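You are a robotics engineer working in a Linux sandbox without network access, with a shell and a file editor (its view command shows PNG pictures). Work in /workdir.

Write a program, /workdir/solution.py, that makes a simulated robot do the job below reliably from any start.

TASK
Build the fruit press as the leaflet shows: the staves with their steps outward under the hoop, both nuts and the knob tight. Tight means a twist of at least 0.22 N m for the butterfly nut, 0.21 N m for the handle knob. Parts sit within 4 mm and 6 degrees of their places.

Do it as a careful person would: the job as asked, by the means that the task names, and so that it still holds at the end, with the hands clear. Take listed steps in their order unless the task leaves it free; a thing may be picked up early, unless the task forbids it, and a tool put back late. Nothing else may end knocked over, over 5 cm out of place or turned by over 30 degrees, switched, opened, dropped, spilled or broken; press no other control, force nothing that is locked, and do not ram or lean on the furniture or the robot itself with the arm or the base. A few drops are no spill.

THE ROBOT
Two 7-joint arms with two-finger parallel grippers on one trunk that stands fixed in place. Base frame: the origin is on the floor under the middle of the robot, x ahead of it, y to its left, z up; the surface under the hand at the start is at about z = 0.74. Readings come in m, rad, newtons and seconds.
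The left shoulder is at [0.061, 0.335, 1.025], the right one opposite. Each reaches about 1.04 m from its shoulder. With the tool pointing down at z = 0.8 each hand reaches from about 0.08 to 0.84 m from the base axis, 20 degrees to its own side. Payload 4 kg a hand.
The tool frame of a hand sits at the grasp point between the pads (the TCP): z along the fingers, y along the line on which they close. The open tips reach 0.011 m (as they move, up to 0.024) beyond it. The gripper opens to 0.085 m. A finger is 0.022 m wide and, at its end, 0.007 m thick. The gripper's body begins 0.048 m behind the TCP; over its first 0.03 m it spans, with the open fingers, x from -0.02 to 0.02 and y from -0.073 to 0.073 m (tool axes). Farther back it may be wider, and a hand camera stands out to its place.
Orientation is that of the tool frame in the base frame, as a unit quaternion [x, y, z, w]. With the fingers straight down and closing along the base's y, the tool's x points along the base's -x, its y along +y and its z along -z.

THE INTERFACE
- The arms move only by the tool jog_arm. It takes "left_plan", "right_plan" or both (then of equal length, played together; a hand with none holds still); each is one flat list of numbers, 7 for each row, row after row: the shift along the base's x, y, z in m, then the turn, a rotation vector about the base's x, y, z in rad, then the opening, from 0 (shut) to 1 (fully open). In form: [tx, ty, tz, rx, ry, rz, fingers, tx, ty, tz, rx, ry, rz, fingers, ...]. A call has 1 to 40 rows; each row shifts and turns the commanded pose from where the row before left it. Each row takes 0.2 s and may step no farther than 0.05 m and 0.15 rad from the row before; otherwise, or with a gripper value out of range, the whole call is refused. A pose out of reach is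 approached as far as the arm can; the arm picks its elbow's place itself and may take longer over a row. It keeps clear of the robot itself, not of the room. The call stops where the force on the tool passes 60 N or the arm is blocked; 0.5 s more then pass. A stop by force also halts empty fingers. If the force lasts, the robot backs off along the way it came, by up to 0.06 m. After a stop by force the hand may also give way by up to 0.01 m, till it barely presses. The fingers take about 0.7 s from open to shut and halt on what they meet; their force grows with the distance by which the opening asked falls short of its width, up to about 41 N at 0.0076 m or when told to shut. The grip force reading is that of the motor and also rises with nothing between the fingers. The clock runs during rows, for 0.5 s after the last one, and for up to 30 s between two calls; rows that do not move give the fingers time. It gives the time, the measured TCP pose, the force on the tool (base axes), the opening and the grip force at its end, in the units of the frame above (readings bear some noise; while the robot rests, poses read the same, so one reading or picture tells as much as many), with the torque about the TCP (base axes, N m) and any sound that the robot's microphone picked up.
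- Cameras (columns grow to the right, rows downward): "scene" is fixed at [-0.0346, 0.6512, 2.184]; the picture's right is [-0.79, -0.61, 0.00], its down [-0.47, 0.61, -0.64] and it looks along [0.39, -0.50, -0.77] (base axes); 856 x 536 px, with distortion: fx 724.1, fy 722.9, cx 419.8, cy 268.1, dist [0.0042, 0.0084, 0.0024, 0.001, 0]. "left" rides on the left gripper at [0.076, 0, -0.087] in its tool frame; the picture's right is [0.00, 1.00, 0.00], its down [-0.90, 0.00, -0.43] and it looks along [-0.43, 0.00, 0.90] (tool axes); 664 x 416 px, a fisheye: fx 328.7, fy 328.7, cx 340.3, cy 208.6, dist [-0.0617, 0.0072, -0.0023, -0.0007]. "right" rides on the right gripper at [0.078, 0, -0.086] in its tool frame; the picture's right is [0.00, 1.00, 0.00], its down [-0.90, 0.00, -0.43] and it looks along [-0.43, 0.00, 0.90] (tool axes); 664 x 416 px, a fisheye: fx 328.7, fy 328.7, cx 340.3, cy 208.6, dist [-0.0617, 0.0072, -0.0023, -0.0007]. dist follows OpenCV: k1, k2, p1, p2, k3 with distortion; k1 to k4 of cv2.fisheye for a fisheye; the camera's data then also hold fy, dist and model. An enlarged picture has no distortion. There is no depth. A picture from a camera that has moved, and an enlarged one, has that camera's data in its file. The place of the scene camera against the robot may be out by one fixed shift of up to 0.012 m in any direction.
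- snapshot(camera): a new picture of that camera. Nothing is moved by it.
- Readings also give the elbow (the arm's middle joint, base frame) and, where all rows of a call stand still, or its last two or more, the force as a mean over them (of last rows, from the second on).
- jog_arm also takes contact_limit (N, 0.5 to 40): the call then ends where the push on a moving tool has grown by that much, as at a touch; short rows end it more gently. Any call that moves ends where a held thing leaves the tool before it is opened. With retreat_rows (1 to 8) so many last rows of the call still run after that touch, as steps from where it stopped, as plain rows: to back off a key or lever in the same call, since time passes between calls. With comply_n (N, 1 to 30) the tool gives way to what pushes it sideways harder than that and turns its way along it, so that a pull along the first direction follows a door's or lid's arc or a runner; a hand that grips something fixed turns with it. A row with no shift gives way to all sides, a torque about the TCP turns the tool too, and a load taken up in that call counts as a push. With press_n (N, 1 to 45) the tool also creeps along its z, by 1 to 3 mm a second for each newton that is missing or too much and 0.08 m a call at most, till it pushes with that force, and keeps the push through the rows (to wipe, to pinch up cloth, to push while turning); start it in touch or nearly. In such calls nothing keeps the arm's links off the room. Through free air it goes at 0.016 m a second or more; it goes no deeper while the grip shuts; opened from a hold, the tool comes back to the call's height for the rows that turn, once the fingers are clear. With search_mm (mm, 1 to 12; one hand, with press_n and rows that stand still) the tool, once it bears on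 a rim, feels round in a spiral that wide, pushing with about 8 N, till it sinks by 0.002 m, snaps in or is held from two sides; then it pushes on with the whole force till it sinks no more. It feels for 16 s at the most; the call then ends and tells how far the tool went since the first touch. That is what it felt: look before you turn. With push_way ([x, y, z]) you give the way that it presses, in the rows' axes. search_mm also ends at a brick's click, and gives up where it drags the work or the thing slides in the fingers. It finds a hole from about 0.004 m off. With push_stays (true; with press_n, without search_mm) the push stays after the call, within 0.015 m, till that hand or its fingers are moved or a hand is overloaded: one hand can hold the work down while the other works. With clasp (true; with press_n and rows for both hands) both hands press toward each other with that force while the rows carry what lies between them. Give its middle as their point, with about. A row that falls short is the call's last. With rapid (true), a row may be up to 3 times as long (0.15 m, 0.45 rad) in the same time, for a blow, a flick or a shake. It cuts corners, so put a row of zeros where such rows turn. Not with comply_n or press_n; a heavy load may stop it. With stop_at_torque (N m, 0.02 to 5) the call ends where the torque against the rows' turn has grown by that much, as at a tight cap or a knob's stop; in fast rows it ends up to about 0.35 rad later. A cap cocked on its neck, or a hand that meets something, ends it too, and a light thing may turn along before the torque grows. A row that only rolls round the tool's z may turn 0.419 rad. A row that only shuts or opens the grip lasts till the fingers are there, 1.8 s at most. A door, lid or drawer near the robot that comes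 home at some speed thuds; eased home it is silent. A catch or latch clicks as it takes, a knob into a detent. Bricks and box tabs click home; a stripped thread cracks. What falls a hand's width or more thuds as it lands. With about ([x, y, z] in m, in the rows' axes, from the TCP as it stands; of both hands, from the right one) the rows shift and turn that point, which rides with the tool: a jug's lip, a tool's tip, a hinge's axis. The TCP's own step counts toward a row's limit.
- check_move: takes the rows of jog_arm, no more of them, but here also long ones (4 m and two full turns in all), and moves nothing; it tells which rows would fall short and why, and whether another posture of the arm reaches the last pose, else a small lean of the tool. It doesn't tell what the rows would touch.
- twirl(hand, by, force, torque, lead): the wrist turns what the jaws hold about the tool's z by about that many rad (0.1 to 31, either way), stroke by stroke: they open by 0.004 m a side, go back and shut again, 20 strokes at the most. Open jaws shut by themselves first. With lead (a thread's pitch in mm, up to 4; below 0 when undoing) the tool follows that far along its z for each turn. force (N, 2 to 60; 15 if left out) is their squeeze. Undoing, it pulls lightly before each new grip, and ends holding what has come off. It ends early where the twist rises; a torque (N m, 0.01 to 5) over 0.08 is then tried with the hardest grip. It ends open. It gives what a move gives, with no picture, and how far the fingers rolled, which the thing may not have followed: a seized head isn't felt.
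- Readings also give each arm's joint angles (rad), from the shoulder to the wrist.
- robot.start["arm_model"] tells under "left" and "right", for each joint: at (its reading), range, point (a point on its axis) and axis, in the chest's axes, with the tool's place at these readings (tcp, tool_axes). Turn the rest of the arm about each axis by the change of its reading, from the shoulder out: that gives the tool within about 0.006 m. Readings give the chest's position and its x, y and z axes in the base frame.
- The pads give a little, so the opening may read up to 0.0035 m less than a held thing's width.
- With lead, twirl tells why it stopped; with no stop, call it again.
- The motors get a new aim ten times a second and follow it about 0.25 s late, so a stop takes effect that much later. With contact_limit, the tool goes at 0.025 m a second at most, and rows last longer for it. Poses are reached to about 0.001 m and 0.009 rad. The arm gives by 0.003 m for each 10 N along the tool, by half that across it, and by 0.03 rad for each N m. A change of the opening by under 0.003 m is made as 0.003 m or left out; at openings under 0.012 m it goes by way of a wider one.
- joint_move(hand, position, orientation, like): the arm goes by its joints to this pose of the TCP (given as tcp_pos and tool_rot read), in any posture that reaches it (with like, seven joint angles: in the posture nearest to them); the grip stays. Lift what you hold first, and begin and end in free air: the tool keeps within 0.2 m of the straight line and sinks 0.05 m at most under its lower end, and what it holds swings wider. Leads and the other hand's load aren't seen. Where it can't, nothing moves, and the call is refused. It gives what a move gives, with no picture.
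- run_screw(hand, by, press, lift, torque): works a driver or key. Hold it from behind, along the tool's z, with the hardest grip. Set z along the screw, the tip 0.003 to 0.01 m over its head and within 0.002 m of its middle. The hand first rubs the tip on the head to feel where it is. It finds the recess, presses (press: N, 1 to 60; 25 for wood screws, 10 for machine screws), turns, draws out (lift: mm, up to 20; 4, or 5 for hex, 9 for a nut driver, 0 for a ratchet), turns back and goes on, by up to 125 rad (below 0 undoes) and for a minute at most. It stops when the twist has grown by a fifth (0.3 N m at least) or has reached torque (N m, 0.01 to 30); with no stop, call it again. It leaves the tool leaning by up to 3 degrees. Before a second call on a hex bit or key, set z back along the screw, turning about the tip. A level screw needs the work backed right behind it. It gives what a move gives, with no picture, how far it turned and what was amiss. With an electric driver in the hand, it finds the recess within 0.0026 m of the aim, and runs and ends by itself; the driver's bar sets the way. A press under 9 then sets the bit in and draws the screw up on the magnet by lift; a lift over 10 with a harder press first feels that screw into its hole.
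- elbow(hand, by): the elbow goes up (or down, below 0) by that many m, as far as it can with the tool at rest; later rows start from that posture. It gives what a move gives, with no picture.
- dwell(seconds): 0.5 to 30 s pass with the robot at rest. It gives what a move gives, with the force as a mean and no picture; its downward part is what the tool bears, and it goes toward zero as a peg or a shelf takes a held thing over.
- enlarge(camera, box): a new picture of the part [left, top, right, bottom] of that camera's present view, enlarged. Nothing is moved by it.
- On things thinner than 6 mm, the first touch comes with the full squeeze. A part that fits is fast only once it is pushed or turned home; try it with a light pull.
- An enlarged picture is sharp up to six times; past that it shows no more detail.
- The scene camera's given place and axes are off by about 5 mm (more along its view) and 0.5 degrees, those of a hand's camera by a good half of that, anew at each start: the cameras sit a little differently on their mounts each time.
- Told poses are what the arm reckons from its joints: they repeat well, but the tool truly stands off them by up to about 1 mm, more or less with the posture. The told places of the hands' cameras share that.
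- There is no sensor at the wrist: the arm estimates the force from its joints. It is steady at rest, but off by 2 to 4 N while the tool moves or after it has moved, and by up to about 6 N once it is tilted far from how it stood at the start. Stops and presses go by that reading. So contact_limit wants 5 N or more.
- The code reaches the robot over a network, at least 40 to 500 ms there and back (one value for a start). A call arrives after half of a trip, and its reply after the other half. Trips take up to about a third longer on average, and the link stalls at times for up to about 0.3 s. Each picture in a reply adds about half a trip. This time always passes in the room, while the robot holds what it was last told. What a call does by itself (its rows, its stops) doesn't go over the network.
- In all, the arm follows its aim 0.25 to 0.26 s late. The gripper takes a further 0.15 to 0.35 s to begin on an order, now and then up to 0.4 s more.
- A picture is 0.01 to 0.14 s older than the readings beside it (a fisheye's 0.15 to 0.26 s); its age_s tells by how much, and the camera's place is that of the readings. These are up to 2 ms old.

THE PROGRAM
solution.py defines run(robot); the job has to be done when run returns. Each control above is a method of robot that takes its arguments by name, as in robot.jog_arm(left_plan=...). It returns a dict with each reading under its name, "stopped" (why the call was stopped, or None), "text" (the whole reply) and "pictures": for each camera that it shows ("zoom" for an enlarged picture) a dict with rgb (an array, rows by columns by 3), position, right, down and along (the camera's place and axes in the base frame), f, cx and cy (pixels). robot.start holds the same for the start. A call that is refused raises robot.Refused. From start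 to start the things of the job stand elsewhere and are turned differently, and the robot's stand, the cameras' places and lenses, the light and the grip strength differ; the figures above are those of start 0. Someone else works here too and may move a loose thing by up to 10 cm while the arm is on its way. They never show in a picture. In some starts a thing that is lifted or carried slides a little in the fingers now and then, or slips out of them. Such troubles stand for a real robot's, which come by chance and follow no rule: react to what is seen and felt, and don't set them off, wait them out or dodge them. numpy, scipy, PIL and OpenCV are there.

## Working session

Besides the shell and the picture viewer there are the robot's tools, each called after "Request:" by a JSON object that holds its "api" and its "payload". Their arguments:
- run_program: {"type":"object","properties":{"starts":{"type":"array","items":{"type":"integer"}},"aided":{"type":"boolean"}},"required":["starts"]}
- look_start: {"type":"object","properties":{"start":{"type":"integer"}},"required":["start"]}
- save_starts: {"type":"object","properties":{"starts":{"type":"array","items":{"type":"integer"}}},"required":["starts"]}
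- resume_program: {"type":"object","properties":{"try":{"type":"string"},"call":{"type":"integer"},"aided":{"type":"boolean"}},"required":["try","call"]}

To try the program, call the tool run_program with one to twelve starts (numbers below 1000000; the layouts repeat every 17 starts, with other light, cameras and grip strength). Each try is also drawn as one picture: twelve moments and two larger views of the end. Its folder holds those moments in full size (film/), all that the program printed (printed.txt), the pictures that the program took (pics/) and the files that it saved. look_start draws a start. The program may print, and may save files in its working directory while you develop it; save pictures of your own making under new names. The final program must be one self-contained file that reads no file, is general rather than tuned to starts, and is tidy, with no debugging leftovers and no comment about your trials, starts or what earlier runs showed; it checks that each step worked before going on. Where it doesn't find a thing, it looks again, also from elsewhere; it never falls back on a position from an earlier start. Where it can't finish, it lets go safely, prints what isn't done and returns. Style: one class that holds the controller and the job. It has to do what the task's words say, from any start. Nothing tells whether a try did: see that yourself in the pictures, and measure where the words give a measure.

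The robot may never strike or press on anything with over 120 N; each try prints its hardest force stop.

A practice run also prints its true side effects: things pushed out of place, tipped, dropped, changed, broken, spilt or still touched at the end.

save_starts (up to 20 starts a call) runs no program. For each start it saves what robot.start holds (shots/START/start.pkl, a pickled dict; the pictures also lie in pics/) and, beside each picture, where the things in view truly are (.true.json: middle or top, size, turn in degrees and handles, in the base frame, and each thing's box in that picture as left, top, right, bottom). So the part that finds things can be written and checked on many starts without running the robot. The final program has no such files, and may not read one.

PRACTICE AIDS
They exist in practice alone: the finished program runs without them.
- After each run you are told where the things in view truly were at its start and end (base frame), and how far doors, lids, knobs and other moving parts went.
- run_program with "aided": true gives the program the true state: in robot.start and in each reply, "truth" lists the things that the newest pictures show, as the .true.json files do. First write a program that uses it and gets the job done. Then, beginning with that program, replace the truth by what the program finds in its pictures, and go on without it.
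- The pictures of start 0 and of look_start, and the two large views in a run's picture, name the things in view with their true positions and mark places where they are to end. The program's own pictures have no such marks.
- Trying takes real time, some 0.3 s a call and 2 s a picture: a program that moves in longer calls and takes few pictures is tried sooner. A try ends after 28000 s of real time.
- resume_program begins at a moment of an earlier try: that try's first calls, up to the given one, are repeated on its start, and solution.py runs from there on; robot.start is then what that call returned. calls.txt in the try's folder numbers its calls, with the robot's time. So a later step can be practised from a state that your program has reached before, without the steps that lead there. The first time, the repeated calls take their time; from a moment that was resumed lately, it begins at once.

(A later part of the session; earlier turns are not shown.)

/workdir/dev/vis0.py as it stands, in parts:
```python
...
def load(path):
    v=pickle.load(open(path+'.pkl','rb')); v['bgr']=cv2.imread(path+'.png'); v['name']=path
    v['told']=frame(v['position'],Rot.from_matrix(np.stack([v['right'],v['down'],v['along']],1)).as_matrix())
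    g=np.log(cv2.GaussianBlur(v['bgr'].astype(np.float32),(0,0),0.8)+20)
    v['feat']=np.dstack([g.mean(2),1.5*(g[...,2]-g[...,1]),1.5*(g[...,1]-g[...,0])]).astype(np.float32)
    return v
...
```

View /tmp/a.png

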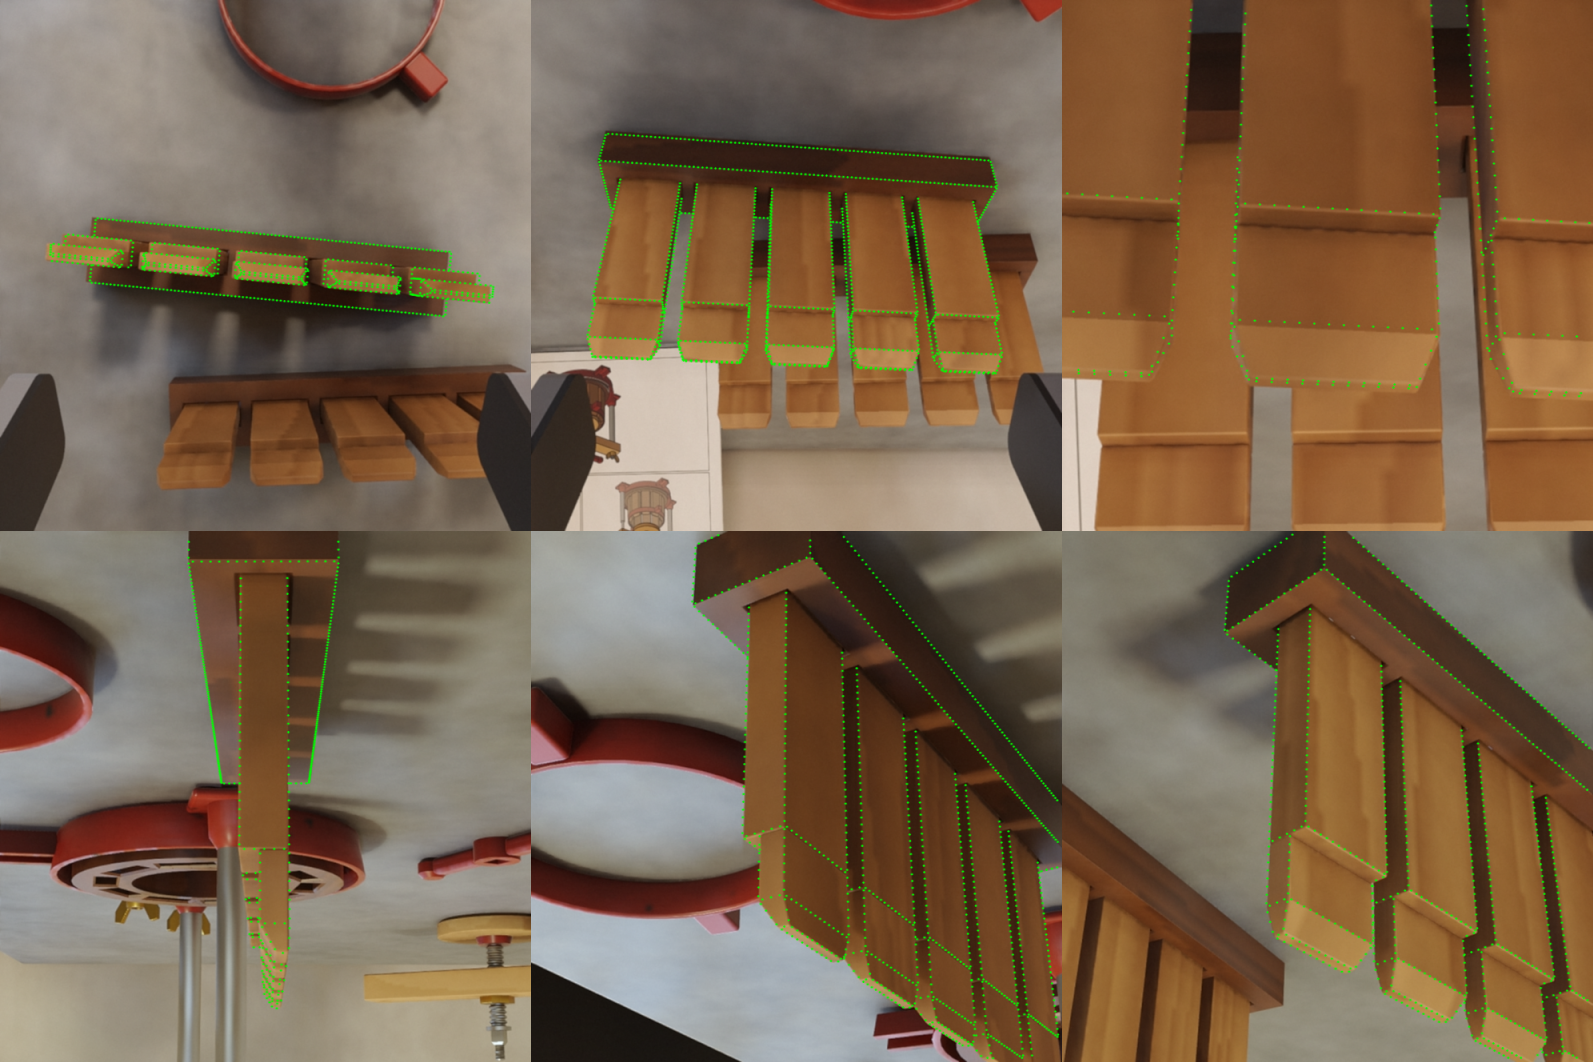

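View /tmp/b.png

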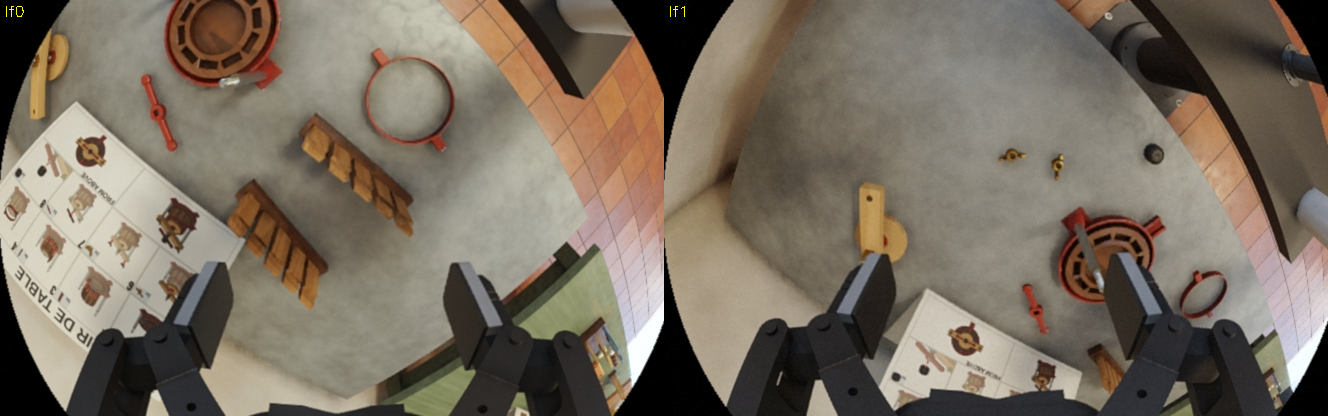

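```bash
cd /workdir && ls -R dev | head -50 && cat dev/lib0.py && cat dev/vis0.py
```

```text
dev:
P1.pkl
P2.pkl
P3.pkl
Q2.pkl
ex1.py
fit1.py
fit2.py
fit3.py
fit4.py
fit5.py
lib0.py
models0.py
mont.py
tri.py
vis0.py
import numpy as np, cv2, time, pickle
from scipy.spatial.transform import Rotation as Rot
def Rz(a): return Rot.from_rotvec([0,0,a]).as_matrix()
def turn(v): return Rot.from_rotvec(v).as_matrix()
def rv(R): return Rot.from_matrix(R).as_rotvec()
def wrap(a): return (a+np.pi)%(2*np.pi)-np.pi
DOWN0=np.diag([1.,-1,-1]); DOWN=np.diag([-1.,1,-1])
SH={'left':np.array([0.061,0.335,1.025]),'right':np.array([0.061,-0.335,1.025])}
CAM_P=np.array([0.0764,0,-0.0863]); 
CAM_R=np.array([[0,1,0],[-0.9026,0,-0.4305],[-0.4305,0,0.9026]]).T
def split(R):
    z=R[:,2]; ax=np.cross([0,0,-1.],z); s=np.linalg.norm(ax); t=ax/max(s,1e-9)*np.arctan2(s,-z[2])
    x=turn(-t)@R[:,0]; return t,np.arctan2(x[1],x[0])
def azim(h,p,R):
    w=p-0.3095*R[:,2]-SH[h]; return np.arctan2(w[1],w[0])
def log(*a):
    with open('log.txt','a') as f: print(*a,file=f)
class Dev:
    def __init__(s,robot):
        s.r=robot; s.last=dict(robot.start); s.open={'left':1.,'right':1.}; s.cmd={h:s.pose(h) for h in SH}
    def upd(s,r):
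        for k,v in r.items():
            if k!='pictures': s.last[k]=v
        return r
    def pose(s,h):
        return np.array(s.last[h+'_tcp_pos']), Rot.from_quat(s.last[h+'_tool_rot']).as_matrix()
    def f(s,h): log('   F',s.last[h+'_contact_force'],s.last[h+'_moment'],'w',s.last[h+'_width'],s.last[h+'_gripper_force'],s.last[h+'_tcp_pos'])
    def grip(s,h,op):
        s.open[h]=op; r=s.upd(s.r.jog_arm(**{h+'_plan':[0,0,0,0,0,0,op]})); s.f(h); return r
    def move(s,h,p,R=None,op=None,step=0.045,rstep=0.14,**kw):
        p0,R0=s.cmd[h]; p=np.array(p,float)
        if R is None: R=R0
        if op is not None: s.open[h]=op
        t0,y0=split(R0); t1,y1=split(R); q7=s.last[h+'_joint angles'][6]*(1 if h=='left' else -1)
        a0=azim(h,p0,R0); y0=a0-q7+wrap(y0-a0+q7); a1=azim(h,p,R); y1=a1+wrap(y1-a1)
        if abs(abs(y1-y0)-2*np.pi)<0.5: y1=y0+wrap(y1-y0)
        n=int(np.ceil(1.5*max(np.linalg.norm(p-p0)/step,np.hypot(np.linalg.norm(t1-t0),y1-y0)/rstep*1.1,0.6)))
        rows=[];pp,Rp=p0,R0
        for u in np.linspace(0,1,n+1)[1:]:
            u=u*u*(3-2*u); pn=p0+u*(p-p0); Rn=turn(t0+u*(t1-t0))@Rz(y0+u*(y1-y0))@DOWN0
            rows.append([*(pn-pp),*rv(Rn@Rp.T),s.open[h]]); pp,Rp=pn,Rn
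        for k in range(0,n,40):
            r=s.upd(s.r.jog_arm(**{h+'_plan':[float(x) for row in rows[k:k+40] for x in row]},**kw))
            if r['stopped']: log('STOPPED',r['stopped']); break
        p1,R1=s.pose(h); e=p1-p; er=rv(R1@R.T)
        s.cmd[h]=(p1,R1) if r['stopped'] or np.linalg.norm(e)>0.003 or np.linalg.norm(er)>0.02 else (p,R)
        log('move',h,np.round(p,4),'err',np.round(e*1000,1),np.round(er*1000),'phi',round(y1-a1,2),'q7',r[h+'_joint angles'][6],'elb',r[h+'_elbow'][2],'t',r['time'])
        return r
    def view(s,h,target,dist,head,tilt):
        """camera (on the side `head` of the tool) looks at target; tilt = angle of the view from vertical"""
        a=np.radians(tilt)-np.arcsin(0.4305)
        R=Rz(np.radians(head))@turn([0,a,0])@DOWN0
        return np.array(target)-dist*R@CAM_R[:,2]-R@CAM_P,R
    def look(s,h,name,t,dist,head,tilt,half,safe=1.0):
        p,R=s.view(h,t,dist,head,tilt); p0,R0=s.cmd[h]
        if safe>p0[2]+0.005: s.move(h,[p0[0],p0[1],safe])
        if safe>p[2]+0.005: s.move(h,[p[0],p[1],safe],R)
        s.move(h,p,R)
        s.zoom(h,name,[340-half,208-half,340+half,208+half])
    def zoom(s,h,name,box):
        r=s.r.enlarge(camera=h,box=[int(b) for b in box]); p=r['pictures']['zoom']
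        s.save(name,p,h); return p
    def snap(s,h,name):
        r=s.r.snapshot(camera=h); p=r['pictures'][h]; s.save(name,p,h); return p
    def save(s,name,p,h):
        d=dict(p); 
        if h!='scene':
            for g in SH: d[g+'_pose']=s.pose(g)
            d['tcp'],d['R']=s.pose(h); d['q']=s.last[h+'_joint angles']; d['cmd']=s.cmd[h]; d['width']=s.last[h+'_width']
        d['hand']=h
        cv2.imwrite(name+'.png',p['rgb'][:,:,::-1]); d.pop('rgb'); pickle.dump(d,open(name+'.pkl','wb'))
import numpy as np, cv2, pickle
from scipy.spatial import ConvexHull
from scipy.spatial.transform import Rotation as Rot
MM=1e-3
def frame(p=(0,0,0),R=None):
    T=np.eye(4); T[:3,3]=p
    if R is not None: T[:3,:3]=R
    return T
def turn(v): return Rot.from_rotvec(v).as_matrix()
def flat(x,y,z,yaw): return frame((x,y,z),turn((0,0,yaw)))
def nudge(v): return frame(v[:3],turn(v[3:]))
def apply(T,P): return P@T[:3,:3].T+T[:3,3]
inv=np.linalg.inv
def unit(v): return v/np.maximum(np.linalg.norm(v,axis=-1,keepdims=True),1e-12)
MOUNT=frame((0.0764,0,-0.0863),np.array([[0,1,0],[-0.9026,0,-0.4305],[-0.4305,0,0.9026]]).T)
MOUNT[:3,:3]=Rot.from_matrix(MOUNT[:3,:3]).as_matrix()
def rect(x0,x1,y0,y1,z): return np.array([[x0,y0,z],[x1,y0,z],[x1,y1,z],[x0,y1,z]],float)*MM
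def disc(r,z,x=0,y=0,n=48,a0=0):
    a=np.arange(n)*2*np.pi/n+a0
    return np.stack([x+r*np.cos(a),y+r*np.sin(a),0*a+z],1)*MM
def loft(*secs,hole=False,solid=True,rims=None,sides=True,T=None,tag=0):
    """edges of a body through cross-sections (ccw, bottom up). hole: faces look inward"""
    S=np.array(secs); 
    if T is not None: S=apply(T,S)
    nx=np.roll(S,-1,1)
    F=unit(np.cross(nx[:-1]-S[:-1]+nx[1:]-S[1:],S[1:]-S[:-1]+nx[1:]-nx[:-1]))*(-1 if hole else 1)
    up=unit(np.cross(S[-1,1]-S[-1,0],S[-1,2]-S[-1,1])); n=S.shape[1]
    Fz=np.concatenate([F[:1] if hole else np.tile(-up,(1,n,1)),F,np.tile(up,(1,n,1))])
    E=[]
    for k in range(len(S)):
        if rims is None or k in rims:
            E.append(np.hstack([S[k],nx[k],Fz[k],Fz[k+1],np.zeros((n,1)),np.full((n,1),tag)]))
    if sides:
        for k in range(len(S)-1):
            E.append(np.hstack([S[k],S[k+1],F[k],np.roll(F[k],1,0),np.full((n,1),float(n>8)),np.full((n,1),tag)]))
    pts=S.reshape(-1,3)
    return dict(E=np.vstack(E) if E else np.zeros((0,14)),pts=pts if solid and not hole else None)
def box(x0,x1,y0,y1,z0,z1,**k): return loft(rect(x0,x1,y0,y1,z0),rect(x0,x1,y0,y1,z1),**k)
def lathe(prof,x=0,y=0,n=48,a0=0,**k): return loft(*[disc(r,z,x,y,n,a0) for r,z in prof],**k)
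def build(parts,spacing=2.0,counts=None,hull=True):
    E=np.vstack([p['E'] for p in parts])
    L=np.linalg.norm(E[:,3:6]-E[:,:3],axis=1)
    if counts is None: counts=np.maximum(1,np.round(L/(spacing*MM))).astype(int)
    idx=np.repeat(np.arange(len(E)),counts)
    f=(np.arange(len(idx))-np.repeat(np.cumsum(counts)-counts,counts)+.5)/counts[idx]
    e=E[idx]
    m=dict(P=e[:,:3]+f[:,None]*(e[:,3:6]-e[:,:3]),T=unit(e[:,3:6]-e[:,:3]),n1=e[:,6:9],n2=e[:,9:12],smooth=e[:,12]>0,tag=e[:,13],counts=counts,hulls=[])
    if hull:
        for p in parts:
            if p['pts'] is not None:
                m['hulls'].append(np.unique(np.round(ConvexHull(p['pts']).equations,6),axis=0))
    return m
def hidden(hulls,P,C):
    d=C-P; P=P+unit(d)*3e-4; out=np.zeros(len(P),bool)
    for H in hulls:
        a=P@H[:,:3].T+H[:,3]+1e-4; b=d@H[:,:3].T
        b=np.where(np.abs(b)<1e-12,1e-12,b); t=-a/b
        out|=np.maximum(np.where(b<0,t,-9).max(1),0)<np.minimum(np.where(b>0,t,9).min(1),1)
    return out
def visible(m,C):
    v=unit(C-m['P']); a=(m['n1']*v).sum(1); b=(m['n2']*v).sum(1)
    ok=np.where(m['smooth'],(a>0)!=(b>0),(a>0.02)|(b>0.02))
    i=np.flatnonzero(ok)
    return i[~hidden(m['hulls'],m['P'][i],C)]
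def project(v,Pc):
    z=Pc[...,2]; xy=Pc[...,:2]
    if v.get('model')=='fisheye':
        r=np.linalg.norm(xy,axis=-1); th=np.arctan2(r,z); k=v['dist']; t2=th*th
        s=th*(1+t2*(k[0]+t2*(k[1]+t2*(k[2]+t2*k[3]))))/np.maximum(r,1e-9)
    else: s=1/np.maximum(z,1e-4)
    return xy*s[...,None]*v['f']+[v['cx'],v['cy']]
def load(path):
    v=pickle.load(open(path+'.pkl','rb')); v['bgr']=cv2.imread(path+'.png'); v['name']=path
    v['told']=frame(v['position'],Rot.from_matrix(np.stack([v['right'],v['down'],v['along']],1)).as_matrix())
    g=np.log(cv2.GaussianBlur(v['bgr'].astype(np.float32),(0,0),0.8)+20)
    v['feat']=np.dstack([g.mean(2),1.5*(g[...,2]-g[...,1]),1.5*(g[...,1]-g[...,0])]).astype(np.float32)
    return v
def ray(v,T,px): return T[:3,3],unit(T[:3,:3]@np.array([(px[0]-v['cx'])/v['f'],(px[1]-v['cy'])/v['f'],1]))
def profiles(v,uv,nrm,rng):
    s=np.arange(-rng-1,rng+2,dtype=np.float32); tg=nrm[:,::-1]*[1,-1]; acc=0
    for o in(-2,0,2):
        q=(uv[:,None]+s[None,:,None]*nrm[:,None]+o*tg[:,None]).astype(np.float32)
        acc=acc+cv2.remap(v['feat'],q[...,0],q[...,1],cv2.INTER_LINEAR,borderMode=cv2.BORDER_REPLICATE)
    return np.linalg.norm(acc[:,2:]-acc[:,:-2],axis=2)/3
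def peaks(g,rng,thr=0.03,sig=None):
    s=np.arange(-rng,rng+1); pk=np.zeros_like(g,bool); pk[:,1:-1]=(g[:,1:-1]>=g[:,:-2])&(g[:,1:-1]>g[:,2:])&(g[:,1:-1]>thr)
    sc=np.where(pk,np.sqrt(g),0)*np.exp(-.5*(s/(sig or rng*.6))**2); j=sc.argmax(1); ok=sc.max(1)>0; j=np.clip(j,1,g.shape[1]-2); i=np.arange(len(g))
    a,b,c=g[i,j-1],g[i,j],g[i,j+1]
    return s[j]+np.clip(.5*(a-c)/np.minimum(a-2*b+c,-1e-9),-.5,.5),ok,b
def samples(v,m,Tco,extra=()):
    """Tco: object in camera frame; extra: (hulls, T camera<-their frame)"""
    i=visible(m,inv(Tco)[:3,3]); Pc=apply(Tco,m['P'][i])
    for H,T in extra:
        Ti=inv(T); k=~hidden(H,apply(Ti,Pc),Ti[:3,3]); i,Pc=i[k],Pc[k]
    uv=project(v,Pc); t=project(v,Pc+1e-4*m['T'][i]@Tco[:3,:3].T)-uv
    h,w=v['bgr'].shape[:2]; k=(uv[:,0]>4)&(uv[:,0]<w-5)&(uv[:,1]>4)&(uv[:,1]<h-5)&(Pc[:,2]>0.02)&(np.linalg.norm(t,axis=1)>0.25e-4*v['f']/np.maximum(Pc[:,2],.01))
    t=unit(t[k]); return i[k],uv[k],t[:,::-1]*[-1,1]
def overlay(v,uvs,scale=1,crop=None):
    im=v['bgr']; o=np.zeros(2)
    if crop: im=im[crop[1]:crop[3],crop[0]:crop[2]]; o=np.array(crop[:2])
    im=cv2.resize(im,None,fx=scale,fy=scale,interpolation=cv2.INTER_CUBIC)
    for uv,col in uvs:
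        for u in uv: cv2.circle(im,tuple(np.round(((u-o+.5)*scale-.5)*16).astype(int)),12,col,-1,cv2.LINE_AA,4)
    return im
def bundle(P,free,obs,make,schedule,verbose=True,priors={}):
    """P: dict of params; obs: list of (view, model name, fn(P)->Tco, occluder fn or None); make(P,name)->parts"""
    names=sorted({o[1] for o in obs}); P0=dict(P)
    for rng in schedule:
        ms={n:build(*make(P,n)) for n in names}; D=[]
        for v,n,fT,oc in obs:
            i,uv,nr=samples(v,ms[n],fT(P),oc(P) if oc else ())
            if len(i)==0: D.append((i,uv,nr,np.zeros(0))); continue
            d,ok,g=peaks(profiles(v,uv,nr,rng),rng)
            D.append((i[ok],uv[ok]+d[ok,None]*nr[ok],nr[ok],np.minimum(g[ok]/.15,1)))
        def res(P,shape=True):
            mm={n:build(*make(P,n),counts=ms[n]['counts'],hull=False) for n in names} if shape else ms
            return np.concatenate([((project(v,apply(fT(P),mm[n]['P'][i]))-uv)*nr).sum(1) for (v,n,fT,oc),(i,uv,nr,w) in zip(obs,D)])
        r=res(P); w0=np.concatenate([d[3] for d in D]); J=[]
        for k in free:
            Q=dict(P); Q[k]+=1e-2; J.append((res(Q,not k.startswith('_'))-r)/1e-2)
        J=np.array(J).T; dx=np.zeros(len(free))
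        pw=np.array([1/priors.get(k,30.)**2 for k in free])*25; pr=np.array([P[k]-P0[k] for k in free])
        for it in range(8):
            e=r+J@dx; w=w0/(1+(e/max(0.6,rng/6))**2)**1.5
            H=J.T@(J*w[:,None])+np.diag(pw); dx=-np.linalg.solve(H,J.T@(w*r)+pw*pr)
        for k,x in zip(free,dx): P[k]+=x
        e=r+J@dx
        if verbose: print('rng',rng,'n',len(e),'med',np.round(np.median(np.abs(e)),2),'in1',np.round((np.abs(e)<1).mean(),2),'maxstep',np.round(np.abs(dx).max(),2))
    return P
def six(P,k): return nudge(np.array([P['_'+k+c] for c in 'xyzabc'])*1e-3)
def add6(P,k,val=None):
    for j,c in enumerate('xyzabc'): P['_'+k+c]=0. if val is None else val[j]
    return ['_'+k+c for c in 'xyzabc']
```

```bash
cd /workdir && cat dev/models0.py && cat dev/fit5.py && cat dev/mont.py && ls runs shots/0 shots/0/pics
```

```text
from vis0 import *
D=dict(rimR=86,rimr=82,rimz=24,rimR0=82,wR=74.5,wr=42,wz=28,sr0=48.2,sr1=62.8,sw=15.8,ch=1.5,chz=2.0,ftw=20,ftx=112,ftz=5,px=98,pr=7,pz=140,str_=4,stz=178,spw=15,spy=116,spz=16,spz0=8,spi=10,bossr=11,bossz=26,
 # fingers
 fy=42.5,ft=7.5,fp=1.4,fx=11,ftip=11,fback=-26.5,frad=4.5,
 # hoop
 hR=62,hr=58.5,hz=16,lw=6.5,lz0=2,lz1=14,lx=84,
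 # beam
 bl=112,bw=14,bz0=42,bz1=62,dR=46,dz=10,holeR=4.5,hexr=13,hexz=69,colR=10,colz0=82,colz1=85,sq=5,sqz=97,bsr=4,bsz=112,
 # handle
 gR=13,gz=12,gs=5.3,ge=58,ger=9,gez=9,ger2=6.5,gw=6,gaz=10,gaz0=2,
 # nut
 nR=9,nr=7.3,nz=11,nh=4.2,nt=2,nx=19,nzt=21,nx1=13.5,nz2=14,nx2=14,nz3=5,nz4=3,
 # rack, stave
 rl=95,rw=16,rz=20,pitch=36,vw=14,vy0=-5.5,vy1=5.5,vstep=78,vy2=-1.0,vz2=94,vy3=2.5,vy4=3.5,vw3=11.5,vz=102,vz0=5,
 )
def stave(P,T=None,tag=0):
    g=P
    return [box(-g['vw'],g['vw'],g['vy0'],g['vy1'],0,g['vstep'],T=T,tag=tag),
            loft(rect(-g['vw'],g['vw'],g['vy2'],g['vy1'],g['vstep']),rect(-g['vw'],g['vw'],g['vy2'],g['vy1'],g['vz2']),rect(-g['vw3'],g['vw3'],g['vy3'],g['vy4'],g['vz']),T=T,rims=(1,2),tag=tag)]
def make(P,n):
    g=P
    if n=='basin':
        o=[lathe([(g['rimR0'],0),(g['rimR'],g['rimz'])],n=96),lathe([(g['rimr'],5),(g['rimr'],g['rimz'])],n=96,hole=True,rims=(1,),sides=False),
           lathe([(g['wR'],5),(g['wR'],g['wz'])],n=96,rims=(1,),sides=False,solid=False),lathe([(g['wr'],5),(g['wr'],g['wz'])],hole=True,rims=(1,),sides=False)]
        for k in range(10):
            o.append(loft(rect(g['sr0']+g['ch'],g['sr1']-g['ch'],-g['sw']+g['ch'],g['sw']-g['ch'],g['wz']-g['chz']),rect(g['sr0'],g['sr1'],-g['sw'],g['sw'],g['wz']),hole=True,rims=(0,1),sides=False,T=flat(0,0,0,np.radians(18+36*k))))
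        for a in(0,np.pi):
            T=flat(0,0,0,a)
            o+=[box(80,g['ftx'],-g['ftw'],g['ftw'],0,g['ftz'],T=T,rims=(1,),sides=False),lathe([(g['bossr'],4),(g['bossr'],g['bossz'])],g['px'],n=16,T=T,rims=(),sides=False),
                lathe([(g['pr'],g['bossz']),(g['pr'],g['pz'])],g['px'],n=24,T=T,rims=(1,)),lathe([(g['str_'],g['pz']),(g['str_'],g['stz']-1),(g['str_']-.8,g['stz'])],g['px'],n=24,T=T,rims=(2,))]
        o.append(box(-g['spw'],g['spw'],-g['spy'],-84,g['spz0'],g['spz'],rims=(1,),sides=False))
        return o,2.5
    if n=='fingers':
        t=np.linspace(0,np.pi/2,5); r=g['frad']
        arc=np.stack([g['fx']-r+r*np.cos(t),g['ftip']-r+r*np.sin(t)],1)
        pr=np.vstack([[[-g['fx'],g['fback']],[g['fx'],g['fback']]],arc,arc[::-1]*[-1,1]])
        o=[]
        for a in(0,np.pi):
            for y0,y1 in((g['fy']+g['ft'],g['fy']+g['fp']),(g['fy']+g['fp'],g['fy'])):
                p=loft(*[np.stack([pr[:,0],0*pr[:,0]+y,pr[:,1]],1)*MM for y in(y0,y1)],T=flat(0,0,0,a),rims=(0,1) if y1>g['fy'] else (1,))
                E=p['E']; E[(E[:,12]>0)&(E[:,2]<-.02),12]=0
                p['E']=E[~((E[:,2]<-.02)&(E[:,5]<-.02)&(E[:,0]+E[:,3]<.01))]
                o.append(p)
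        return o,1.
    if n=='hoop':
        return [lathe([(g['hR'],0),(g['hR'],g['hz'])],n=96,solid=False),lathe([(g['hr'],0),(g['hr'],g['hz'])],n=96,hole=True,sides=False),
                box(-g['lw'],g['lw'],g['hR'],g['lx'],g['lz0'],g['lz1']),box(-g['lw'],g['lw'],-g['lx'],-g['hR'],g['lz0'],g['lz1'])],2.
    if n=='beam':
        return [box(-g['bl'],g['bl'],-g['bw'],g['bw'],g['bz0'],g['bz1']),lathe([(g['dR'],0),(g['dR'],g['dz'])]),
                lathe([(g['holeR'],g['bz0']),(g['holeR'],g['bz1'])],g['px'],n=24,hole=True,rims=(1,),sides=False),lathe([(g['holeR'],g['bz0']),(g['holeR'],g['bz1'])],-g['px'],n=24,hole=True,rims=(1,),sides=False),
                lathe([(g['hexr'],g['bz1']),(g['hexr'],g['hexz'])],n=6,a0=np.pi/6),lathe([(6,g['hexz']),(6,g['colz0'])],n=16,rims=(),sides=False),lathe([(g['colR'],g['colz0']),(g['colR'],g['colz1'])],n=32),
                box(-g['sq'],g['sq'],-g['sq'],g['sq'],g['colz1'],g['sqz']),lathe([(g['bsr'],g['sqz']),(g['bsr'],g['bsz']-1),(g['bsr']-.8,g['bsz'])],n=24,rims=(2,))],1.5
    if n=='handle':
        o=[lathe([(g['gR'],0),(g['gR'],g['gz'])],n=32),box(-g['gs'],g['gs'],-g['gs'],g['gs'],0,g['gz'],hole=True,rims=(1,),sides=False)]
        for a in(0,np.pi):
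            T=flat(0,0,0,a)
            o+=[lathe([(g['ger2'],0),(g['ger'],12-g['gez']),(g['ger'],g['gez']),(g['ger2'],12)],g['ge'],n=24,T=T,rims=(1,2,3)),box(10,g['ge'],-g['gw'],g['gw'],g['gaz0'],g['gaz'],T=T)]
        return o,1.
    if n=='nut':
        o=[lathe([(g['nR'],0),(g['nr'],g['nz'])],n=32),lathe([(g['nh'],0),(g['nh'],g['nz'])],n=24,hole=True,rims=(1,),sides=False)]
        pr=np.array([(7,g['nz4']),(g['nx2'],g['nz3']),(g['nx'],g['nz2']),(g['nx'],g['nzt']),(g['nx1'],g['nzt']),(7,g['nz'])])
        for a in(0,np.pi):
            o.append(loft(*[np.stack([pr[:,0],0*pr[:,0]+y,pr[:,1]],1)*MM for y in(g['nt'],-g['nt'])],T=flat(0,0,0,a)))
        return o,.7
    if n=='rack': return [box(-g['rl'],g['rl'],-g['rw'],g['rw'],0,g['rz'])],2.
    if n=='stave': return stave(P),1.5
    if n=='full':
        o=[box(-g['rl'],g['rl'],-g['rw'],g['rw'],0,g['rz'])]
        for k in range(5): o+=stave(P,flat((k-2)*g['pitch']*MM,0,g['vz0']*MM,0))
        return o,2.
import fit4
from fit4 import *
fit4.P.update(fy=42.6,ft=6.6,ftip=11,frad=4.7)
o1=part('full',[a+'r0',a+'r1',a+'r2',a+'h2'],(0.577,0.305,84+180),'rl rw rz pitch vw vy0 vstep vy2 vz2 vw3 vz',[14,10,8,6,4,3],pre=[16])
show(fit4.P,[o1[0],o1[1],o1[2]],'/tmp/b.png',cols=3,scale=0.8)
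b='007_start9/'
o2=part('full',[b+'s0',b+'s1',b+'s2',b+'s3'],(0.530,0.265,91+180),'rl rw rz vw vy0 vy1 vstep vy2 vz2 vy3 vy4 vw3 vz',[10,8,6,4,3],mk='l9',pre=[16,10])
show(fit4.P,[o2[0],o2[1],o2[3]],cols=3,scale=0.8)
cv2.imwrite('/tmp/a.png',np.vstack([cv2.imread('/tmp/b.png'),cv2.imread('/tmp/a.png')]))
# gripper outline
def hit(name,px,axis):
    v=load('../runs/007_start9/'+name); T=v['told']@six(fit4.P,'r9'); G=frame(*v['left_pose']); c,d=ray(v,inv(G)@T,((px[0]%531)/.8,(px[1]-531)/.8))
    return np.round((c-d*c[axis]/d[axis])*1000)
for n,p in dict(tip=(263,674),padL=(247,700),linkL=(241,765),linkL2=(239,810),cubeA=(158,810),cubeB=(181,826),cubeC=(138,838),cubeD=(163,853),boxA=(303,810),boxB=(333,810),boxC=(333,855),baseL=(217,838),baseR=(310,890),visA=(161,888),visB=(163,917),wrist=(221,950)).items(): print(n,hit('gr0',p,1),end='; ')
print()
for n,p in dict(tip=(1312,675),fout=(1298,690),fout2=(1296,722),knuck=(1278,730),elbow=(1243,793),base=(1279,830),palm=(1325,765),vis=(1257,900),vis2=(1394,900)).items(): print(n,hit('gr2',p,0),end='; ')
import sys,cv2,numpy as np
def mont(files,cols=2,out='/tmp/a.png',scale=1.0,label=True,gain=1.0):
    ims=[cv2.imread(f) if isinstance(f,str) else f for f in files]
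    ims=[cv2.resize(i,None,fx=scale,fy=scale,interpolation=cv2.INTER_AREA if scale<1 else cv2.INTER_CUBIC) if scale!=1 else i for i in ims]
    H=max(i.shape[0] for i in ims); W=max(i.shape[1] for i in ims)
    rows=(len(ims)+cols-1)//cols
    o=np.zeros((rows*H,cols*W,3),np.uint8)
    for k,i in enumerate(ims):
        y,x=(k//cols)*H,(k%cols)*W
        o[y:y+i.shape[0],x:x+i.shape[1]]=np.clip(i*gain,0,255) if gain!=1 else i
        if label and isinstance(files[k],str): cv2.putText(o,'/'.join(files[k].split('/')[-1:])[:-4],(x+4,y+16),0,0.5,(0,255,255),1)
    cv2.imwrite(out,o)
if __name__=='__main__':
    mont(sys.argv[3:],int(sys.argv[1]),scale=float(sys.argv[2]))
runs:
002_start3
003_start12
004_start12
005_start12
006_start14
006_start16
006_start22
006_start9
007_start22
007_start33
007_start9

shots/0:
pics
start.pkl

shots/0/pics:
000_left.json
000_left.png
000_left.true.json
000_right.json
000_right.png
000_right.true.json
000_scene.json
000_scene.png
000_scene.true.json
```

View /workdir/start0/pics/000_scene.png

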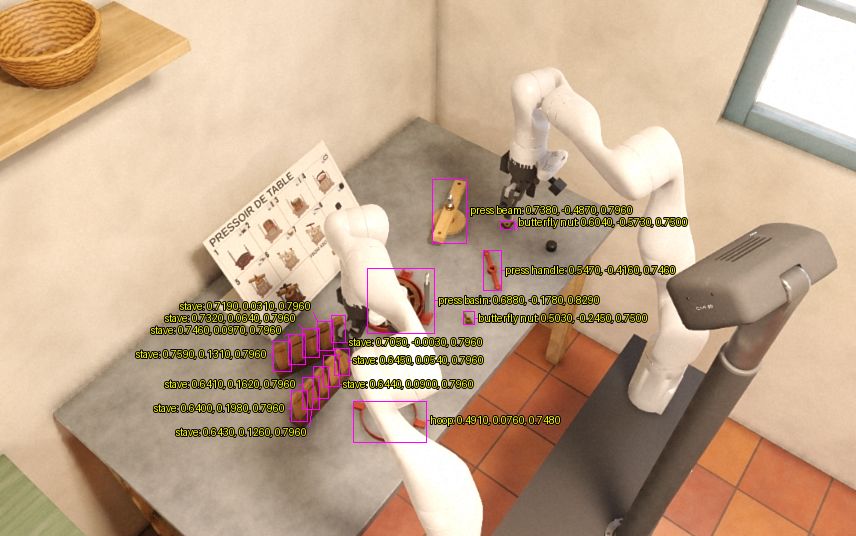

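```bash
cd /workdir && cat shots/0/pics/000_scene.true.json | head -60; cat > dev/layouts.py <<'EOF'
import json,glob,numpy as np,cv2
def truth(s):
    out={}
    for f in glob.glob(f'/workdir/shots/{s}/pics/*.true.json'):
        d=json.load(open(f))
        d=d if isinstance(d,list) else d.get('things',d)
        for t in d:
            key=(t['name'],tuple(np.round(t.get('centre',t.get('middle',[0,0,0])),3)))
            out[key]=t
    return list(out.values())
if __name__=='__main__':
    for t in truth(0): print(t)
EOF
python3 dev/layouts.py | cut -c1-260
```

```text
{"time_s": 0.0, "things": [{"name": "press basin", "centre": [0.688, -0.178, 0.829], "size": [0.224, 0.203, 0.178], "yaw": 15.0, "tilt": 0, "foot_top_z": [0.74, 0.918], "box": [367, 268, 434, 333]}, {"name": "stave", "centre": [0.64, 0.198, 0.796], "size": [0.028, 0.011, 0.102], "yaw": 92.0, "tilt": 0, "foot_top_z": [0.745, 0.847], "box": [291, 390, 307, 421]}, {"name": "stave", "centre": [0.641, 0.162, 0.796], "size": [0.028, 0.011, 0.102], "yaw": 92.0, "tilt": 0, "foot_top_z": [0.745, 0.847], "box": [302, 377, 319, 409]}, {"name": "stave", "centre": [0.643, 0.126, 0.796], "size": [0.028, 0.011, 0.102], "yaw": 92.0, "tilt": 0, "foot_top_z": [0.745, 0.847], "box": [313, 366, 328, 398]}, {"name": "stave", "centre": [0.644, 0.09, 0.796], "size": [0.028, 0.011, 0.102], "yaw": 92.0, "tilt": 0, "foot_top_z": [0.745, 0.847], "box": [323, 355, 339, 386]}, {"name": "stave", "centre": [0.645, 0.054, 0.796], "size": [0.028, 0.011, 0.102], "yaw": 92.0, "tilt": 0, "foot_top_z": [0.745, 0.847], "box": [334, 348, 349, 375]}, {"name": "stave", "centre": [0.759, 0.131, 0.796], "size": [0.028, 0.011, 0.102], "yaw": 68.0, "tilt": 0, "foot_top_z": [0.745, 0.847], "box": [273, 341, 291, 371]}, {"name": "stave", "centre":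 [0.746, 0.097, 0.796], "size": [0.028, 0.011, 0.102], "yaw": 68.0, "tilt": 0, "foot_top_z": [0.745, 0.847], "box": [288, 334, 305, 364]}, {"name": "stave", "centre": [0.732, 0.064, 0.796], "size": [0.028, 0.011, 0.102], "yaw": 68.0, "tilt": 0, "foot_top_z": [0.745, 0.847], "box": [302, 328, 319, 357]}, {"name": "stave", "centre": [0.719, 0.031, 0.796], "size": [0.028, 0.011, 0.102], "yaw": 68.0, "tilt": 0, "foot_top_z": [0.745, 0.847], "box": [317, 321, 333, 350]}, {"name": "stave", "centre": [0.705, -0.003, 0.796], "size": [0.028, 0.011, 0.102], "yaw": 68.0, "tilt": 0, "foot_top_z": [0.745, 0.847], "box": [331, 315, 345, 342]}, {"name": "hoop", "centre": [0.491, 0.076, 0.748], "size": [0.124, 0.168, 0.016], "yaw": 110.0, "tilt": 0, "foot_top_z": [0.74, 0.756], "box": [353, 401, 426, 442]}, {"name": "press beam", "centre": [0.738, -0.487, 0.796], "size": [0.224, 0.092, 0.112], "yaw": 110.0, "tilt": 0, "foot_top_z": [0.74, 0.852], "box": [432, 179, 466, 243]}, {"name": "press handle", "centre": [0.547, -0.416, 0.746], "size": [0.134, 0.026, 0.012], "yaw": 138.0, "tilt": 0, "foot_top_z": [0.74, 0.752], "box": [483, 250, 501, 290]}, {"name": "butterfly nut", "centre": [0.503, -0.245, 0.75], "size": [0.038, 0.018, 0.021], "yaw": -18.0, "tilt": 0, "foot_top_z": [0.74, 0.761], "box": [463, 311, 474, 324]}, {"name": "butterfly nut", "centre": [0.604, -0.573, 0.75], "size": [0.038, 0.018, 0.021], "yaw": -132.0, "tilt": 0, "foot_top_z": [0.74, 0.761], "box": [500, 221, 514, 229]}]}{'name': 'press basin', 'centre': [0.688, -0.178, 0.829], 'size': [0.224, 0.203, 0.178], 'yaw': 15.0, 'tilt': 0, 'foot_top_z': [0.74, 0.918], 'box': [64, 164, 229, 303]}
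{'name': 'stave', 'centre': [0.64, 0.198, 0.796], 'size': [0.028, 0.011, 0.102], 'yaw': 92.0, 'tilt': 0, 'foot_top_z': [0.745, 0.847], 'box': [429, 217, 476, 268]}
{'name': 'stave', 'centre': [0.641, 0.162, 0.796], 'size': [0.028, 0.011, 0.102], 'yaw': 92.0, 'tilt': 0, 'foot_top_z': [0.745, 0.847], 'box': [400, 217, 443, 270]}
{'name': 'stave', 'centre': [0.643, 0.126, 0.796], 'size': [0.028, 0.011, 0.102], 'yaw': 92.0, 'tilt': 0, 'foot_top_z': [0.745, 0.847], 'box': [371, 219, 408, 272]}
{'name': 'stave', 'centre': [0.644, 0.09, 0.796], 'size': [0.028, 0.011, 0.102], 'yaw': 92.0, 'tilt': 0, 'foot_top_z': [0.745, 0.847], 'box': [342, 220, 371, 274]}
{'name': 'stave', 'centre': [0.645, 0.054, 0.796], 'size': [0.028, 0.011, 0.102], 'yaw': 92.0, 'tilt': 0, 'foot_top_z': [0.745, 0.847], 'box': [305, 220, 335, 275]}
{'name': 'stave', 'centre': [0.759, 0.131, 0.796], 'size': [0.028, 0.011, 0.102], 'yaw': 68.0, 'tilt': 0, 'foot_top_z': [0.745, 0.847], 'box': [369, 292, 401, 351]}
{'name': 'stave', 'centre': [0.746, 0.097, 0.796], 'size': [0.028, 0.011, 0.102], 'yaw': 68.0, 'tilt': 0, 'foot_top_z': [0.745, 0.847], 'box': [346, 284, 373, 344]}
{'name': 'stave', 'centre': [0.732, 0.064, 0.796], 'size': [0.028, 0.011, 0.102], 'yaw': 68.0, 'tilt': 0, 'foot_top_z': [0.745, 0.847], 'box': [317, 278, 345, 337]}
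{'name': 'stave', 'centre': [0.719, 0.031, 0.796], 'size': [0.028, 0.011, 0.102], 'yaw': 68.0, 'tilt': 0, 'foot_top_z': [0.745, 0.847], 'box': [286, 269, 318, 329]}
{'name': 'stave', 'centre': [0.705, -0.003, 0.796], 'size': [0.028, 0.011, 0.102], 'yaw': 68.0, 'tilt': 0, 'foot_top_z': [0.745, 0.847], 'box': [254, 260, 293, 320]}
{'name': 'hoop', 'centre': [0.491, 0.076, 0.748], 'size': [0.124, 0.168, 0.016], 'yaw': 110.0, 'tilt': 0, 'foot_top_z': [0.74, 0.756], 'box': [280, 20, 404, 165]}
{'name': 'press beam', 'centre': [0.738, -0.487, 0.796], 'size': [0.224, 0.092, 0.112], 'yaw': 110.0, 'tilt': 0, 'foot_top_z': [0.74, 0.852], 'box': [21, 235, 81, 308]}
{'name': 'press handle', 'centre': [0.547, -0.416, 0.746], 'size': [0.134, 0.026, 0.012], 'yaw': 138.0, 'tilt': 0, 'foot_top_z': [0.74, 0.752], 'box': [39, 131, 59, 196]}
{'name': 'butterfly nut', 'centre': [0.503, -0.245, 0.75], 'size': [0.038, 0.018, 0.021], 'yaw': -18.0, 'tilt': 0, 'foot_top_z': [0.74, 0.761], 'box': [95, 110, 113, 142]}
{'name': 'butterfly nut', 'centre': [0.604, -0.573, 0.75], 'size': [0.038, 0.018, 0.021], 'yaw': -132.0, 'tilt': 0, 'foot_top_z': [0.74, 0.761], 'box': [11, 192, 23, 208]}
```

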